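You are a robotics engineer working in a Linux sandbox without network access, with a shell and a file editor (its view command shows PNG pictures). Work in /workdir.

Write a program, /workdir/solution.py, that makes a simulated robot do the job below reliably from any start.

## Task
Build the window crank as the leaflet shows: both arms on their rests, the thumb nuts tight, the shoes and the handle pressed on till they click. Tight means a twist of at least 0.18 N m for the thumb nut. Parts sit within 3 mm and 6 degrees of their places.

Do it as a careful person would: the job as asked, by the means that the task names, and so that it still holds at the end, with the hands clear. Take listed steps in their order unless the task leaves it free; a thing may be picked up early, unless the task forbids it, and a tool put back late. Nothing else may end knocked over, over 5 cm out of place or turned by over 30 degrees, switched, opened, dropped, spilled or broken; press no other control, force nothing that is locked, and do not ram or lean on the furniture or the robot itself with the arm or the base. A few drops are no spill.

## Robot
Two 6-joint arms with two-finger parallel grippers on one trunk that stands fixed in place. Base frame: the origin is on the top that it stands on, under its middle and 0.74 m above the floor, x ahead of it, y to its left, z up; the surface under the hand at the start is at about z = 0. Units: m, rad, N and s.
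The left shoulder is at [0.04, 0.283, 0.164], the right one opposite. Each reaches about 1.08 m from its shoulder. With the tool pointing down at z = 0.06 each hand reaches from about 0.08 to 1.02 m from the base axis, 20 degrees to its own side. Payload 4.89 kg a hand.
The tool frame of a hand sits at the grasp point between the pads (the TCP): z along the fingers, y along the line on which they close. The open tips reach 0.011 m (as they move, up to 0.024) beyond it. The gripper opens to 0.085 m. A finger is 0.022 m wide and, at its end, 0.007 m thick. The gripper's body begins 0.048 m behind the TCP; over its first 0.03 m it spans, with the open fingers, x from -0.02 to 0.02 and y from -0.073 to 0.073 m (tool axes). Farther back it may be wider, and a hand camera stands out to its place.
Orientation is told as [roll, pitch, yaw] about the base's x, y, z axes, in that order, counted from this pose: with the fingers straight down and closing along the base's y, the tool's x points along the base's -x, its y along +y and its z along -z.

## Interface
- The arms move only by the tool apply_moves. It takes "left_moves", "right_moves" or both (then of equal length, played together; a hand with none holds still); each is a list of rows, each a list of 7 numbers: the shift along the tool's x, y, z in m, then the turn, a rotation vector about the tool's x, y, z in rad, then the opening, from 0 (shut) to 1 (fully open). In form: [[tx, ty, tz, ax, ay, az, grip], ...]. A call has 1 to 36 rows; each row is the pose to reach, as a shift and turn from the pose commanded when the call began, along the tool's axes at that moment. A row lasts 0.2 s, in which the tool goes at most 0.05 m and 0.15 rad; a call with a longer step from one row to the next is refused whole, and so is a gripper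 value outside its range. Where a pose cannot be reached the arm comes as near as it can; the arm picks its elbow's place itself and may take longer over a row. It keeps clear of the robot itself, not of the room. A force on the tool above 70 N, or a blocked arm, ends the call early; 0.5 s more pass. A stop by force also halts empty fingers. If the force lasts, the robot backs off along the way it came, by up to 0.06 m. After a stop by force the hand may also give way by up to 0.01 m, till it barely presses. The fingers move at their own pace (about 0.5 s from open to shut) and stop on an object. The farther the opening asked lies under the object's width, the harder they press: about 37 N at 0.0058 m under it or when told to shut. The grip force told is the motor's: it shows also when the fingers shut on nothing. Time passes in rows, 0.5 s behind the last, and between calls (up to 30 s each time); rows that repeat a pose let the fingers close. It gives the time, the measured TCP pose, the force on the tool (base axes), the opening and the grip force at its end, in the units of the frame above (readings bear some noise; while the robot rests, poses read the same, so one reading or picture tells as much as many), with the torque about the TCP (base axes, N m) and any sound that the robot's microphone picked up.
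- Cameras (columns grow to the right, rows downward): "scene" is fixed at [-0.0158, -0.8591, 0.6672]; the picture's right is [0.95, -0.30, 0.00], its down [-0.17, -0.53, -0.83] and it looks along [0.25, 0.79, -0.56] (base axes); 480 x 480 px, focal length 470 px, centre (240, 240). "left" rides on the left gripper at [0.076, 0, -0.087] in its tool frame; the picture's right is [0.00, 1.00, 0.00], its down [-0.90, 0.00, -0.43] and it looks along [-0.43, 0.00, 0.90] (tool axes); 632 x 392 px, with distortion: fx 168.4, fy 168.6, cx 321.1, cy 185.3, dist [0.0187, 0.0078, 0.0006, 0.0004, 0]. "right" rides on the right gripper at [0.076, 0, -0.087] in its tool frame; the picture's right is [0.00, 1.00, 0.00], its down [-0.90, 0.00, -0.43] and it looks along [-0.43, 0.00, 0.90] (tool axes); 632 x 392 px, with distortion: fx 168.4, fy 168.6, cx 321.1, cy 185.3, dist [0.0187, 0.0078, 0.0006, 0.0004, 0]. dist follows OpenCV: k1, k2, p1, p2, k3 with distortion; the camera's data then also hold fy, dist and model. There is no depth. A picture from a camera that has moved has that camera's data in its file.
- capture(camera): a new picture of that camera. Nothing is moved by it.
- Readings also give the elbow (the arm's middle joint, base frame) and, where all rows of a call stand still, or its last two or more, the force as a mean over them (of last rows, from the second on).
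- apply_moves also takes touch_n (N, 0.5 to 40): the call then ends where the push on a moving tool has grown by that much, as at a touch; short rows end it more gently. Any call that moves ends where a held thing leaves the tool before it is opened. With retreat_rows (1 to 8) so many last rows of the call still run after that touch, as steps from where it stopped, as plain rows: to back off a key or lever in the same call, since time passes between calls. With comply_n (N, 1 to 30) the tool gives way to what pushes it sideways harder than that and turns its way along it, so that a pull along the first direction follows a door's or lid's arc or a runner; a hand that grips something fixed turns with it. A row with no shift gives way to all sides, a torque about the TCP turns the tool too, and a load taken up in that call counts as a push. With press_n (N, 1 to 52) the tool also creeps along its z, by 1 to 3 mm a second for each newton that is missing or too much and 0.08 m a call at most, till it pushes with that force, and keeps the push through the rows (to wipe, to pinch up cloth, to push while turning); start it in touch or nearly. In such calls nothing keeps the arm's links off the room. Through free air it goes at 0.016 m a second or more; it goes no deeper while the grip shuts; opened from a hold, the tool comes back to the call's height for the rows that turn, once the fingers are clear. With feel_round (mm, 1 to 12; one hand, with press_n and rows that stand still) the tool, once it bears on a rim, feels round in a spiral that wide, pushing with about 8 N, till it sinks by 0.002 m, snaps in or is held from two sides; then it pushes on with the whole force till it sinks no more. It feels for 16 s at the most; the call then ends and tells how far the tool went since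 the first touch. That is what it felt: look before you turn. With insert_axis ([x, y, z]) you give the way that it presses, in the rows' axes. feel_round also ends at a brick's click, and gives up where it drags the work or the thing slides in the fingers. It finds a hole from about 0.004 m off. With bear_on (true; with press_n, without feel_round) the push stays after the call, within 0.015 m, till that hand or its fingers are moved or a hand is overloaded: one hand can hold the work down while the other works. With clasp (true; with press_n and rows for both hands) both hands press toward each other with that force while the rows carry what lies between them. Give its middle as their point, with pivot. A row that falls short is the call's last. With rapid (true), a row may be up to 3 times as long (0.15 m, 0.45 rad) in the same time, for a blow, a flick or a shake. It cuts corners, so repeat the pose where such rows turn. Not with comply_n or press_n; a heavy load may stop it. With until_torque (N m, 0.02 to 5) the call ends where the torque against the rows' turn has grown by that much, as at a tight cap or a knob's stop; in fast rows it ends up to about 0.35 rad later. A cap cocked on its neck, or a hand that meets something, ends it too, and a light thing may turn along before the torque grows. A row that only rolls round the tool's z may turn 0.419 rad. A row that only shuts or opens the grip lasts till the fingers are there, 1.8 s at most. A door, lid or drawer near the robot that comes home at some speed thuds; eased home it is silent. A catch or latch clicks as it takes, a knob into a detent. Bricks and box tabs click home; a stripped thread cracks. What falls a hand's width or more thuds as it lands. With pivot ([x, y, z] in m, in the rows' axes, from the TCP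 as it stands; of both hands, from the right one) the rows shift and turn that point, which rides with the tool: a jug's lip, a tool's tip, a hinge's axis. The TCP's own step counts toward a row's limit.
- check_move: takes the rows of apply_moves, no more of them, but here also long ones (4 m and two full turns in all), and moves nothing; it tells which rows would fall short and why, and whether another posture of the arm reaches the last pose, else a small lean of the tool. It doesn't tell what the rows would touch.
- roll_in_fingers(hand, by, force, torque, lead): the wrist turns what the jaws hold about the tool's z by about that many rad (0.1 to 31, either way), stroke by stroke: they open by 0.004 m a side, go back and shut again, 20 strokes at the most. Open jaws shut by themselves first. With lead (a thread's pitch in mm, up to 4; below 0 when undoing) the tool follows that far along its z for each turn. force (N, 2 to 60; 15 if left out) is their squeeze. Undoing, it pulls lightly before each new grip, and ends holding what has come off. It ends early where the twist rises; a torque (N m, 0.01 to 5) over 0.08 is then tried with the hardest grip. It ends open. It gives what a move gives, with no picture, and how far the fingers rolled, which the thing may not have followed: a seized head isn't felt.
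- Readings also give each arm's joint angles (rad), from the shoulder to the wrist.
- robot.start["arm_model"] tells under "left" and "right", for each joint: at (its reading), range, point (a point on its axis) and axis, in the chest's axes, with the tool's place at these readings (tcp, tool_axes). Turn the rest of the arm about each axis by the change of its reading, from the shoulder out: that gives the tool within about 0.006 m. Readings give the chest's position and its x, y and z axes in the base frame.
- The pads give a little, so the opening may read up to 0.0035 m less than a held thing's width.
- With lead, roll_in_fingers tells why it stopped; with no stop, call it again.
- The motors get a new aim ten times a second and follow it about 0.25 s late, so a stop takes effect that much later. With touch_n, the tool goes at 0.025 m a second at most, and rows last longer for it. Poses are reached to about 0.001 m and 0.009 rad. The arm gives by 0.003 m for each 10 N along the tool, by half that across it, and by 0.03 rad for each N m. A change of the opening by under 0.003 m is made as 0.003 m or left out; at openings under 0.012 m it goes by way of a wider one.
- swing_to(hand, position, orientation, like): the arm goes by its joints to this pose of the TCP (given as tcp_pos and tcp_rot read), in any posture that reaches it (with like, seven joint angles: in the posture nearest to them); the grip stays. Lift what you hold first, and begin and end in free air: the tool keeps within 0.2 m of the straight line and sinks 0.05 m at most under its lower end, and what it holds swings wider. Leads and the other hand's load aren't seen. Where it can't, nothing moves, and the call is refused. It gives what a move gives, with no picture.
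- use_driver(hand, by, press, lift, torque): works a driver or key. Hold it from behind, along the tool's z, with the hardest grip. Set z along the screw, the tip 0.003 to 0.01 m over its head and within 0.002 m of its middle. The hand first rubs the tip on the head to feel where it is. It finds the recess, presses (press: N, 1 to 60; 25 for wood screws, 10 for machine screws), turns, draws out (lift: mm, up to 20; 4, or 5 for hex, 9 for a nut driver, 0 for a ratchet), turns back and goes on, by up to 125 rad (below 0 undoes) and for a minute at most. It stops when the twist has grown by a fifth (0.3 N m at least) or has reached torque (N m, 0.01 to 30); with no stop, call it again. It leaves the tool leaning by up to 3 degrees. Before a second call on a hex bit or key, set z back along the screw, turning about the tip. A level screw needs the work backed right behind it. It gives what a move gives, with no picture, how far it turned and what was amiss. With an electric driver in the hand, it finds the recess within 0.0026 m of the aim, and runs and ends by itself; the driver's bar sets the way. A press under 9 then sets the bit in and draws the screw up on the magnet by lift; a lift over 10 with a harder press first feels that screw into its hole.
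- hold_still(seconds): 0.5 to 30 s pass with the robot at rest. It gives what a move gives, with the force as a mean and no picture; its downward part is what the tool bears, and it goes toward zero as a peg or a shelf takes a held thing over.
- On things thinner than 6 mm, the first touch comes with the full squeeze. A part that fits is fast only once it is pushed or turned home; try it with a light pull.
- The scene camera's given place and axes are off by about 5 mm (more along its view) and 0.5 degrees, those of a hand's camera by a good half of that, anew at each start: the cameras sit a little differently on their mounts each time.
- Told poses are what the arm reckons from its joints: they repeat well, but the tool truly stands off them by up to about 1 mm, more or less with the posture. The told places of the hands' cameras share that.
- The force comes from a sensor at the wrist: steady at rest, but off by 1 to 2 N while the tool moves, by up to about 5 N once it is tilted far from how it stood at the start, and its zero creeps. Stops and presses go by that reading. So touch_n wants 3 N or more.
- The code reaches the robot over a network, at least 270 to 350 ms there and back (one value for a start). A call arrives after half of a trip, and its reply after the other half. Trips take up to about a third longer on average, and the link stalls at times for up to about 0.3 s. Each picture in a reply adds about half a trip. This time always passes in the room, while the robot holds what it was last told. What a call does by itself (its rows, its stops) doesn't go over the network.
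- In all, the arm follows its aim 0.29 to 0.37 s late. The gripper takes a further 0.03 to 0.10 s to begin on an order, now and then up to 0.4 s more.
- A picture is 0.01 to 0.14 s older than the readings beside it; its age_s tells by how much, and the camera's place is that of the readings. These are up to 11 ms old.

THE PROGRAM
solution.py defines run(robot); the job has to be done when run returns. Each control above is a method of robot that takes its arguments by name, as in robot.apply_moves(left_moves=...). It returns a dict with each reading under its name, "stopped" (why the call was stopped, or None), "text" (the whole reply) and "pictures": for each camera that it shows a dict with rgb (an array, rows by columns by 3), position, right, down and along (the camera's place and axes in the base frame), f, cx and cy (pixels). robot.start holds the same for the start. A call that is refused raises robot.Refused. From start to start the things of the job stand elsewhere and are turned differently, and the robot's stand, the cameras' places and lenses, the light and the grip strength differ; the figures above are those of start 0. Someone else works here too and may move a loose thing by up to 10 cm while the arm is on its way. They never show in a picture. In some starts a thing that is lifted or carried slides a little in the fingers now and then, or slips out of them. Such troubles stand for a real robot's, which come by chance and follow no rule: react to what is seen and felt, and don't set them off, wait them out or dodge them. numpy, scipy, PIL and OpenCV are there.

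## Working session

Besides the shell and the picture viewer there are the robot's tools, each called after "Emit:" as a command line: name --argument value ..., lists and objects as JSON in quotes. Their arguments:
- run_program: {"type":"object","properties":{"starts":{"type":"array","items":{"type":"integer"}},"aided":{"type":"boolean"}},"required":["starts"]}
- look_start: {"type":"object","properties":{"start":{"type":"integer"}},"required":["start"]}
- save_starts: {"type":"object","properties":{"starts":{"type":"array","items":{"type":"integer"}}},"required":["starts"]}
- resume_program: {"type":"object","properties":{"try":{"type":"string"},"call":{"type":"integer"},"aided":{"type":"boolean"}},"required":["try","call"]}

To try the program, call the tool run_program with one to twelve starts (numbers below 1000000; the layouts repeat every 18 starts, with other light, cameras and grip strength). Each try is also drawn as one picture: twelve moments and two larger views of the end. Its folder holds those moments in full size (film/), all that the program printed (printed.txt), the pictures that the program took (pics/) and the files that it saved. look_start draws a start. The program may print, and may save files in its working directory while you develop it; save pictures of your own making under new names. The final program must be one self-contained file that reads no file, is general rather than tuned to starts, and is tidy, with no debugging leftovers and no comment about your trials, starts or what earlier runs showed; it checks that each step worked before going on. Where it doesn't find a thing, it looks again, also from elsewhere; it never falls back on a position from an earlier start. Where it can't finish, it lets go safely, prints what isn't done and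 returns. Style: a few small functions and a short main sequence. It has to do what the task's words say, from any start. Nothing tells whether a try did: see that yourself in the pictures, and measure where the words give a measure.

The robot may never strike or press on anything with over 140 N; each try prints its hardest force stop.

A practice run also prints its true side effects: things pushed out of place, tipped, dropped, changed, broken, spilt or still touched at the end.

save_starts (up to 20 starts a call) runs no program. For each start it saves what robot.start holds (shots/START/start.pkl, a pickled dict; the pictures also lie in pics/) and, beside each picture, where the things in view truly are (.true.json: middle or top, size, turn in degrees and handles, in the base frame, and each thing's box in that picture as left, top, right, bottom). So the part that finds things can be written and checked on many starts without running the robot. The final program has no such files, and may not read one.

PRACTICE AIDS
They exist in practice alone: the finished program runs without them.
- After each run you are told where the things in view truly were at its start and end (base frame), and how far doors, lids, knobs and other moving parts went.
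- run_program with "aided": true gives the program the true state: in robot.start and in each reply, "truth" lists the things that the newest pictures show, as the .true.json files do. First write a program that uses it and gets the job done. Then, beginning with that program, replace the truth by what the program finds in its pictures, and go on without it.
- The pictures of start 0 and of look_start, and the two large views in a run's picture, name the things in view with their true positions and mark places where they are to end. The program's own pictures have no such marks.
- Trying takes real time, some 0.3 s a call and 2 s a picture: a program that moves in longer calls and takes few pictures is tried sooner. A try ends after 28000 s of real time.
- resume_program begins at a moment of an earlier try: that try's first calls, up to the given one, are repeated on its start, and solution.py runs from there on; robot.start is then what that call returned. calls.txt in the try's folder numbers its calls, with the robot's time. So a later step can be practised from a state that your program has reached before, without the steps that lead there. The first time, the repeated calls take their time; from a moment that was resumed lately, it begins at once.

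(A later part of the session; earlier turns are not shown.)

```bash
cd /workdir && ./ty 047_150 "== step 11" 200 125 | grep -v "refit\|objection" | head -75
```

```text
== step 11 at call 448
shoe on
 #462 inspect shoe True [368.1 226.1 5.9] tilt57 5s ERR[ 0.1 4.4 -3.3] t86/57
 plan shoe 0s left cost3.5 lean3/30 goal[220. 141.7 11. ] tilt30
 #477 INJECTED drop at row 2
Trouble: the shoe slipped out of the fingers h2.19 h1.78
 #499 HUNT shoe True b[-202.1 24.6 8.4] 18s ERR[-0.4 -0.4 -0.9] t86/91
 #511 inspect shoe True [373.8 223.3 7.6] tilt87 6s ERR[-0.4 -0.5 -1.4] t86/87
     12  plan shoe 0s None
 #518 apply r {'touch_n': 5} p[399.2 238.4 34.9] f[ 1.5 -0.5 1. ] o0.0 stopped in row 10 (right hand): touch
 #520 shoved 3s to b[-205.3 24.1 8. ] h2.17 h1.77
 #542 HUNT shoe True b[-201.4 25.5 4.9] 18s ERR[ 0.2 -0.1 -4.5] t86/72
 #554 inspect shoe True [373.7 224. 8.1] tilt97 6s ERR[-0.1 0.8 -0.9] t86/97
     12  plan shoe 0s None
 #561 apply l {'touch_n': 5} p[348.5 232.1 35. ] f[0.6 0.2 0.3] o0.0 stopped in row 11 (left hand): touch
 #563 shoved 2s to b[-204.4 26. 8.4] h2.20 h1.78
 #582 HUNT shoe True b[-201.9 24.5 8.4] 18s ERR[-0.4 0.4 -0.9] t86/91
 #594 inspect shoe True [374.1 222.8 7.9] tilt82 6s ERR[-0.1 0. -1.1] t86/82
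     12  plan shoe 0s None
 #601 apply r {'touch_n': 5} p[401.7 232.5 35.3] f[ 0.7 -0.9 1.6] o0.0 stopped in row 11 (right hand): touch
 #603 shoved 2s to b[-203.9 25.2 8.2] h2.31 h1.86
 #623 HUNT shoe True b[-201.2 25.6 4.3] 17s ERR[ 0.4 -0.3 -5.1] t86/72
 #636 inspect shoe True [373.6 223.3 7.7] tilt93 6s ERR[-0.2 0.1 -1.3] t86/93
     12  plan shoe 0s None
 #643 apply l {'touch_n': 5} p[346.2 241.5 34.7] f[ 1. -0.5 0.1] o0.0 stopped in row 10 (left hand): touch
 #645 shoved 2s to b[-206.2 25.1 8. ] h2.15 h1.81
 #664 HUNT shoe True b[-201.5 24.5 8.2] 17s ERR[-0.5 0.1 -1.1] t87/92
 #676 inspect shoe True [374. 222.6 8.1] tilt87 5s ERR[-0.2 -0.2 -1. ] t87/87
     12  plan shoe 0s None
 #683 apply r {'touch_n': 5} p[401. 233.1 35.3] f[0.8 0.2 1.9] o0.0 stopped in row 10 (right hand): touch
 #685 shoved 2s to b[-203.3 25.5 8.4] h2.29 h2.07
 #705 HUNT shoe True b[-202. 24.7 8.6] 18s ERR[-0.2 0.5 -0.7] t87/94
 #718 inspect shoe True [373.8 223.2 8. ] tilt84 6s ERR[-0.4 0.4 -1. ] t87/84
     12  plan shoe 0s None
 #722 apply r {'touch_n': 5} p[398.6 239. 34.9] f[1.9 0.1 0.7] o0.0 stopped in row 10 (right hand): touch
 #724 shoved 2s to b[-205.6 24.2 8.4]
Trouble: the shoe could not be stood up h1.68 h1.48
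 #749 HUNT shoe True b[-200.7 25.2 9. ] 19s ERR[-0.4 0.2 -0.8] t87/91
 #761 inspect shoe True [373.7 222.1 8. ] tilt89 5s ERR[-0.5 0.3 -1. ] t87/89
     10  plan shoe 0s None
 #767 apply r {'touch_n': 5} p[400.6 233.5 35.3] f[ 1.2 -0.9 1.7] o0.0 stopped in row 11 (right hand): touch
 #769 shoved 2s to b[-203.5 25.5 8.8] h2.28 h1.72
 #789 HUNT shoe True b[-201.4 26. 8.6] 17s ERR[ 0. 0.9 -1.3] t87/83
 #802 inspect shoe True [374. 222.2 8.4] tilt86 5s ERR[-0.2 0.4 -0.6] t87/86
     10  plan shoe 0s None
 #809 apply l {'touch_n': 5} p[399.9 235.6 33.3] f[ 0.7 -0.1 -0.9] o0.0 stopped in row 11 (left hand): touch
 #811 shoved 3s to b[-204. 25.3 9.2] h2.11 h1.72
 #830 HUNT shoe True b[-200.6 25.3 8.6] 20s ERR[-0.3 0.2 -1.2] t87/91
 #842 inspect shoe True [373.9 221.8 7.7] tilt87 6s ERR[-0.3 0. -1.3] t87/87
     10  plan shoe 0s None
 #847 apply l {'touch_n': 5} p[399.1 240.8 34.8] f[ 0.9 -0.2 -0.1] o0.0 stopped in row 10 (left hand): touch
 #849 shoved 3s to b[-204.5 25.6 8.6] h2.16 h1.73
 #868 HUNT shoe True b[-200.8 25.3 8.7] 19s ERR[-0.4 0.3 -1.1] t87/91
 #880 inspect shoe True [373.7 222. 7.8] tilt88 6s ERR[-0.4 0.2 -1.2] t87/88
     10  plan shoe 0s None
 #887 apply r {'touch_n': 5} p[400.2 232.2 35.3] f[-0.2 0.3 2.2] o0.0 stopped in row 11 (right hand): touch
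 #889 shoved 2s to b[-202.4 25.3 8.6] h2.27 h2.08
 #909 HUNT shoe True b[-200.8 25.9 8.9] 20s ERR[-0.2 0.7 -0.9] t87/87
 #922 inspect shoe True [373.5 222.9 8.6] tilt94 7s ERR[-0.3 0.7 -0.4] t87/94
     10  plan shoe 1s None
 #929 apply l {'touch_n': 5} p[346.2 241.9 34.8] f[ 1. -0.8 0.9] o0.0 stopped in row 9 (left hand): touch
 #931 shoved 3s to b[-206. 26.4 9.4] h2.13 h1.77
 #950 HUNT shoe True b[-200.7 25.3 8.9] 22s ERR[-0.4 0.2 -0.9] t87/91
 #962 inspect shoe True [373.7 222. 7.8] tilt89 7s ERR[-0.5 0.1 -1.2] t87/89
     10  plan shoe 1s None
 #967 apply l {'touch_n': 5} p[401.3 231.1 35.1] f[ 0.4 -0.1 0. ] o0.0 stopped in row 11 (left hand): touch
 #969 shoved 3s to b[-202.3 25.8 8.6]
Trouble: the shoe could not be stood up h2.13 h1.75
 #993 HUNT shoe True b[-201.1 25.6 9. ] 21s ERR[-0.4 0.2 -0.8] t87/92
 #1005 inspect shoe True [373.7 222.1 7.6] tilt89 6s ERR[-0.5 0.3 -1.4] t87/89
      8  plan shoe 0s None
 #1012 apply r {'touch_n': 5} p[400.4 232. 35.4] f[-0.5 -0.6 1.3] o0.0 stopped in row 10 (right hand): touch
 #1014 shoved 2s to b[-202.7 25.9 8.4] h2.29 h1.83
 #1034 HUNT shoe True b[-200.4 26.7 4.9] 19s ERR[ 0.4 -0.5 -4.9] t87/72
 #1052 inspect shoe True [373.3 222.3 7.9] tilt89 6s ERR[-0.5 0.2 -1.1] t87/89
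```

```bash
cd /workdir && wc -l src/*.py && cat src/80_handling.py
```

```text
    81 src/10_geometry.py
   114 src/20_shape.py
   109 src/30_parts.py
   175 src/40_view.py
   116 src/45_find.py
   119 src/47_stray.py
    90 src/50_arm.py
   161 src/60_hand.py
   207 src/70_cell.py
   246 src/75_scout.py
   284 src/80_handling.py
   329 src/90_job.py
  2031 total
# ---------------------------------------------------------------- taking and putting down

Grip = collections.namedtuple("Grip", "cost tool width lie")  # tool: in the part's frame; lie: the part in its goal's
Plan = collections.namedtuple("Plan", "hand grip goal")
SPINS = range(0, 360, 15)
# A hold, in mm: the part's width between the pads and the ends of the line along which they touch it. Then the turns
# about the part's z and y axes at which they can.
Hold = collections.namedtuple("Hold", "width a b spins rolls", defaults=[(0,)])
HOLDS = {"worm": Hold(9.4, (0, -38, 0), (0, -64, 0), (90, 270)),
         "arm": Hold(16.2, (36, 0, 3.6), (66, 0, 3.6), (0, 180)),
         "cover": Hold(58.3, (-54, 0, 14), (54, 0, 14), (0, 180)),
         "handle": Hold(6.1, (13, -18.25, 0), (35, -18.25, 0), (0, 180)),
         "bushing": Hold(21.5, (0, 0, -6), (0, 0, 6), SPINS),
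         "shoe": Hold(17.8, (0, 0, -7), (0, 0, 6.5), SPINS),
         "nut": Hold(25.6, (0, 0, -5), (0, 0, 5), SPINS)}
# These are good only for moving a part aside.
OTHER_HOLDS = {"handle": [Hold(18.7, (0, 0, 0), (0, -13, 0), (90, 270), (0, -45, 45, 90)),
                          Hold(18.9, (53, -28, 0), (53, -43, 0), (90, 270), (0, -45, 45, 90))],
               "arm": [Hold(16.2, (66, 0, 2), (130, 0, 2), (0, 180))],
               "cover": [Hold(58.3, (-54, 0, 10), (54, 0, 10), (0, 180))],
               "worm": [Hold(15.6, (0, -24, 0), (0, 24, 0), (90, 270))]}
# What it costs to let a part go at a tilt: it falls upright from a small one, and a round one also rests on its side.
TILT_COSTS = collections.defaultdict(lambda: ((0, 15, 30, 45, 75, 90, 180), (0, 0.5, 1.5, 6, 14, 30, 40)), {
    "bushing": ((0, 35, 55, 90, 125, 145, 180), (0, 1.2, 11, 8, 11, 1.2, 0)),
    "handle": ((0, 15, 30, 150, 165, 180), (0, 0.5, 9, 9, 0.5, 0)),
    "shoe": ((0, 30, 50, 90, 105, 180), (0, 1.2, 11, 8, 16, 16)),
    "nut": ((0, 15, 35, 90, 105, 180), (0, 1.2, 11, 8, 16, 16))})


@functools.cache
def grips(kind, hold, leans, slides):
    """Ways to grip the kind from above, leaning and off its middle by so much (degrees, mm), at several depths.
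    Those cost less that have more of the line of touch well on the pads, and the part's origin on the camera's side."""
    width, a, b, spins, rolls = hold
    line, found = np.linspace(a, b, 41) * MM, []
    for lean, slide, depth in itertools.product(leans, slides, (7, 5, 3.5, 2, 0, -2)):
        place = turn(lean * DEG * Y) @ DOWN @ shift(slide * MM, 0, depth * MM - tip_reach(width * MM))
        for spin, roll in itertools.product(spins, rolls):
            tool = shift(line[20]) @ turn(roll * DEG * Y) @ turn(spin * DEG * Z) @ place
            if kind not in ROUND or spin == 0:
                x, _, z = carry(inv(tool), line).T
                inside = np.minimum(0.011 - np.abs(x), tip_reach(width * MM) - z) / MM
                touch = np.clip(inside / 3, 0, 1).mean() * np.linalg.norm(line[-1] - line[0]) / MM
                room = SHAPES[kind].clearance(inv(tool), finger_points(width * MM + PLAY)).min() / MM
            if inside.max() > 1.8 and touch > 1.8 and room > 3:
                cost = 6 / touch - depth / 20 + abs(slide) / (10 if kind in ROUND else 25) + abs(lean) / 150
                found.append(Grip(cost + 1.5 * (kind not in ROUND and inv(tool)[0, 3] < -0.01), tool, width * MM, np.eye(4)))
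    return found


def building_grips(kind):
    leans = {"nut": (0,), "shoe": (0, -15, 15), "handle": (0, 180, -15, 15, -165, 165)}.get(kind, (0, -15, 15, -30, 30))
    slides = {"nut": (0,), "cover": (0, -12, 12, -24, 24), "arm": (0, -3, 3), "handle": (0,)}.get(kind, (0, -4, 4))
    return grips(kind, HOLDS[kind], leans, slides)


@functools.cache
def turning_grips(kind):
    """The grips with which a part may be moved to a free place, each with the best way to lay it down there."""
    leans = tuple(range(-60, 61, 15) if kind == "worm" else range(-180, 180, 15))
    slides = (0, -4, 4, -7, 7, -9, 9) if kind in (*ROUND, "handle") else tuple(range(-48, 49, 8))
    slants = np.arange(-75, 76, 15)
    puts = np.array([turn(slant * DEG * Y) @ DOWN for slant in slants])
    ups, found = puts[:, 2, :3].T, []
    body = (HAND_BALLS[:, :3] @ ups - HAND_BALLS[:, 3:]).min(0) - 8 * MM
    for grip in (grip for hold in [HOLDS[kind], *OTHER_HOLDS.get(kind, ())] for grip in grips(kind, hold, leans, slides)):
        lows = (carry(inv(grip.tool), SHAPES[kind].skin) @ ups).min(0)
        drops = np.maximum(0.5 * MM, lows - np.minimum((finger_points(grip.width) @ ups).min(0) - 2 * MM, body))
        tilts = np.arccos(np.clip(grip.tool[2, :3] @ ups, -1, 1)) / DEG
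        costs = np.interp(tilts, *TILT_COSTS[kind]) + (slants / 35) ** 2 + drops / (10 * MM)
        best = costs.argmin()
        lie = shift((drops - lows)[best] * Z) @ puts[best] @ inv(grip.tool)
        found.append(grip._replace(cost=grip.cost + costs[best], lie=shift(-carry(lie, middle_of(kind)) * [1, 1, 0]) @ lie))
    return found


def fits(cell, hand, part, T, width, back):
    """Whether the hand can come to T along its fingers from this far back, close them there and rise."""
    gaps = (width, min(width + cell.play, FULL))
    return cell.reaches(hand, [T, T @ shift(0, 0, -back), T], 1.2 * MM, gaps=gaps, but=[part])


def plan(cell, part, grips, goals):
    """The best hand and grip with which the part can be taken where it lies and brought to one of the goals, each of
    which is a cost and a pose."""
    options, misses = [], 0
    for grip in grips:
        T = part.pose @ grip.tool
        if abs(T[2, 1]) < 0.42 and T[2, 2] < -0.45 and carry(T, finger_points(grip.width))[:, 2].min() > MM:
            cost = grip.cost + 3 * abs(T[2, 1]) + 0.3 * cell.dice.random()
            options += [(cost + hand.strain(T), hand, grip) for hand in cell.hands]
    for cost, hand, grip in sorted(options, key=lambda option: option[0]):
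        if cost < np.inf and misses < 40 and fits(cell, hand, part, part.pose @ grip.tool, grip.width, 0.035):
            put = grip.lie @ grip.tool
            costs = [extra + hand.strain(goal @ put) for extra, goal in goals]
            for k in np.argsort(costs)[:min(150, np.isfinite(costs).sum())]:
                if fits(cell, hand, part, goals[k][1] @ put, grip.width, 0.025):
                    return Plan(hand, grip, goals[k][1] @ grip.lie)
            misses += 1
    return None


def refit(cell, thing, view, leeway, start=None, axes=np.eye(3), reaches=(4, 2.5, 1.5, 1.5)):
    """The thing's pose as the view shows it, and how well the view bears that out."""
    views = [view.among(cell.besides(thing))]
    T = fit(thing.shape, thing.pose if start is None else start, views, leeway, reaches, axes)
    found = support(thing.shape, T, views)
    return T, found.sum() / max(len(found), 10)


def check_hold(cell, hand, view):
    """Notes how the load lies in the fingers now: it may have slid along the pads, and tipped between them."""
    part, views, tip = hand.load, [view.among(cell.besides(hand.load))], hand.pose @ shift(0, 0, 0.02)
    small = part.kind in ROUND
    slides = [(0.8 * a, 0.6 * a) for a in range(-6, 7, 2)] if small else itertools.product((0, -3, 3, -6, 6), (0, -3, 3))
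    starts = [tip @ shift(x * MM, 0, z * MM) @ turn(pitch * DEG * Y) @ inv(tip) @ part.pose
              for (x, z), pitch in itertools.product(slides, [0] if small else (0, -4, 4, -8, 8, -13, 13))]

    def merit(T):
        moved = difference(inv(tip) @ T @ inv(part.pose) @ tip, np.eye(4))
        return evidence(part.shape, T, views) - np.linalg.norm(moved[:3]) / MM - 0.3 * np.linalg.norm(moved[3:]) / DEG

    leeway = (0.25, 0.3, 0.25, 0.2, 1, 0.2) if small else (1, 0.5, 1, 0.5, 1.5, 0.5)
    for reaches, kept in (((3,), 8), ((2.5, 1.5, 1.5), 1)):
        starts = sorted((fit(part.shape, T, views, leeway, reaches, tip[:3, :3]) for T in starts), key=merit)[-kept:]
    hand.carry_as(starts[0])


def back_out(hand, way=0.03):
    hand.glide(hand.aim @ shift(0, 0, -way), 0.015)


def pick(cell, part, hand, grip):
    hand.set_gap(grip.width + cell.play)
    T = part.pose @ grip.tool
    cell.travel(hand, T @ shift(0, 0, -0.035), [T, *way_out(T)])
    part.pose, sureness = refit(cell, part, cell.look(hand), (2.5, 2.5, 0.4, 0.1, 0.1, 2))
    if sureness < 0.15:
        raise Trouble(f"the {part.kind} is no longer where it was")
    T = part.pose @ grip.tool
    hand.glide(T @ shift(0, 0, -0.02))
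    hand.glide(T, 3 * MM, touch_n=5)
    if distance(hand.pose, T) < 2.5 * MM:
        if part.kind == "arm" and carry(T, finger_points(grip.width))[:, 2].min() > lowest(part.shape, part.pose):
            hand.glide(shift(-0.004 * Z) @ T, MM, touch_n=4)  # an arm is so thin that the tips must reach what it lies on
        hand.set_gap(0)
    if hand.gap or not -4.5 * MM < hand.opening - grip.width < 2 * MM:
        hand.set_gap(max(hand.opening, grip.width) + cell.play)
        back_out(hand)
        cell.bar(hand, T)
        raise Trouble(f"the fingers did not close on the {part.kind}")
    hand.load, hand.source, part.width = part, part.pose, grip.width
    hand.carry_as(refit(cell, part, cell.look(hand), (2, 1.5, 0.1, 0.4, 0.4, 1.5), axes=hand.pose[:3, :3])[0])
    cell.drive(hand, straight(hand.aim, way_out(hand.aim)[0], 0.01))


def space(cell, part, points):
    """How far the points are from the clutter and from all things but the part."""
    return min(cell.clutter_gaps[ground_index(points)].min(), *(thing.shape.clearance(thing.pose, points).min() for thing in cell.besides(part)))


def free_spots(cell, part):
    """Other places of bare table that the arms reach with ease, as goals for a plan: the nearer and roomier the better."""
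    goals, radius = [], np.linalg.norm(part.shape.skin - middle_of(part.kind), axis=1).max()
    for x, y in itertools.product(np.arange(0.16, 0.5, 0.03), np.arange(-0.57, 0.58, 0.03) + cell.base.pose[1, 3]):
        room, far = space(cell, part, np.array([[x, y, 0.008]])) - radius, np.linalg.norm([x, y, 0] - part.middle)
        if room > 0.015 and far > 0.045 and all(np.linalg.norm([x, y, 0] - foot.pose[:3, 3]) > 0.29 for foot in cell.all("foot")):
            goals.append((3 * far + 40 * max(0, 0.05 - room) + 12 * max(0, 0.22 - x) + 0.1 * cell.dice.random(), x, y))
    return [(cost, shift(x, y, 0) @ turn(yaw * DEG * Z)) for cost, x, y in sorted(goals)[:40] for yaw in range(0, 360, 30)]


def put_down(cell, hand, goal):
    T = goal @ inv(hand.hold)
    cell.travel(hand, shift(0.025 * Z) @ T, [T])
    hand.glide(T, 2.5 * MM, touch_n=5)
    hand.let_go(0.04 if hand.load.kind == "arm" and goal[2, 2] < 0.9 else 8 * MM)  # a tilted arm's gear must pass the fingers
    back_out(hand)


def put_back(cell, hand):
    """Takes the load off the work and lays it down: a small part in the open, where it shows best, and any other
    where it came from."""
    part = hand.load
    if distance(part.pose, hand.source) < 0.01:
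        hand.let_go()
        return back_out(hand)
    way = -cell.base.pose[:3, 1] if part.kind == "handle" else Z
    cell.drive(hand, straight(hand.aim, shift(0.045 * way) @ hand.aim, 0.01))
    check_hold(cell, hand, cell.look(hand))
    lie = shift(*-carry(hand.source, middle_of(part.kind))[:2], 2 * MM - lowest(part.shape, hand.source)) @ hand.source
    spots, source = [spot @ lie for _, spot in free_spots(cell, part)], [shift(MM * Z) @ hand.source]
    for goal in spots + source if part.kind in ROUND else source + spots:
        if fits(cell, hand, part, goal @ inv(hand.hold), part.width, 0.025):
            return put_down(cell, hand, goal)
    raise NoWay(f"there is no place to lay the {part.kind} down")


def stands_ready(cell, part):
    """Whether a part lies flat and right side up, so that it can be built in as it is gripped."""
    skin = carry(shift(MM * Z) @ part.pose, part.shape.skin)
    leans_on_board = any(board.shape.clearance(board.pose, skin).min() < 0.6 * MM for board in cell.all("board"))
    up = abs(part.pose[2, 2]) if part.kind == "handle" else part.pose[2, 2]
    return up > np.cos(1 * DEG) and not part.fallen and not (leans_on_board and part.kind in ROUND)


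def take(cell, part, grips, goals):
    """Picks the part up by the best plan for which there is a way. Returns that plan, if there is one."""
    for _ in range(10):
        way = plan(cell, part, grips, goals)
        with contextlib.suppress(NoWay):
            if way:
                pick(cell, part, way.hand, way.grip)
            return way
    return None


def slides(cell, part):
    """Ways by which the part can slide, first those that soon end in the open and lay it right side up."""
    skin, found = carry(shift(2 * MM * Z) @ part.pose, part.shape.skin), []
    for way in map(heading, rotvec(cell.base.pose)[2] + np.arange(0, 360, 5) * DEG):
        rooms = ((far, space(cell, part, skin + far * way)) for far in np.arange(0.02, 0.33, 0.02))
        costs = [(far - 10 * min(room, 0.045) + 0.08 * way @ part.pose[:3, 2], far * way)
                 for far, room in itertools.takewhile(lambda pair: pair[1] > 0, rooms)]
        found += sorted(costs, key=lambda pair: pair[0])[:1]
    return [way for _, way in sorted(found, key=lambda pair: pair[0])]


def pushes(cell, part):
    """Tool poses with the back of a shut finger behind the part, each with the way that it is to go."""
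    floor = max(lowest(part.shape, part.pose), 0) + 2 * MM
    for way in slides(cell, part):
        for aim in [part.middle, *cell.dice.choice(carry(part.pose, part.shape.skin), 8)]:
            line = aim - np.outer(np.arange(0.2, 0, -2 * MM), unit(way))
            start = line[np.argmax(part.shape.clearance(part.pose, line) < 0.02)] * [1, 1, 0] + floor * Z
            for lean, side in itertools.product(np.array([0, 20, -20, 35, -35]) * DEG, (1, -1)):
                tip = frame(start + 0.011 * abs(np.sin(lean)) * Z, -Z, side * np.cross(way, Z)) @ turn(lean * Y)
                if space(cell, part, carry(tip @ shift(0, 0, -tip_reach(0)), finger_points(0.0))) > MM:
                    yield tip @ shift(0, 0, -tip_reach(0)), way + 0.012 * unit(way)


def shove(cell, part):
    """Pushes a part that cannot be gripped into the open."""
    for (T, way), hand in itertools.product(itertools.islice(pushes(cell, part), 600), cell.hands):
        rows = straight(T, shift(way) @ T, 0.02)
        if cell.reaches(hand, [T], MM, gaps=[0.0]) and cell.reaches(hand, rows, MM, gaps=[0.0], but=[part]):
            hand.set_gap(0)
            cell.travel(hand, T @ shift(0, 0, -0.03), [T, rows[-1]])
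            if not hand.glide(T, 3 * MM, touch_n=5):
                hand.glide(rows[-1], 5 * MM, touch_n=7)
            part.pose, part.fallen = shift((hand.pose - T)[:3, 3] * [1, 1, 0]) @ part.pose, True
            hand.glide(shift(-0.005 * unit(way)) @ hand.aim)
            return back_out(hand)
    raise Trouble(f"the {part.kind} lies where no hand can take it")


def move_aside(cell, part):
    """Lays the part on a free place, as upright as can be. If it is out of reach otherwise, the fingers open less wide
    and the arms come nearer to the robot itself."""
    berth = cell.berth
    try:
        for cell.berth, cell.play in itertools.product(BERTHS[BERTHS <= berth], (PLAY, 4 * MM)):
            way = take(cell, part, turning_grips(part.kind), free_spots(cell, part))
            if way:
                return put_down(cell, way.hand, way.goal)
    finally:
        cell.berth, cell.play = berth, PLAY
    shove(cell, part)


def fetch(cell, kind, goals):
    """Picks up a part of the kind so that it can go to one of the goals, after standing it up or moving it if need be."""
    near = goals[0][1][:3, 3]
    for _ in range(6):
        part = locate(cell, kind, near)
        if kind == "bushing" and part.pose[2, 2] < 0:
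            part.pose = part.pose @ turn(np.pi * X)
        way = stands_ready(cell, part) and take(cell, part, building_grips(kind), goals)
        if way:
            return way
        move_aside(cell, part)
        near = part.middle
    raise Trouble(f"the {kind} could not be stood up")
```

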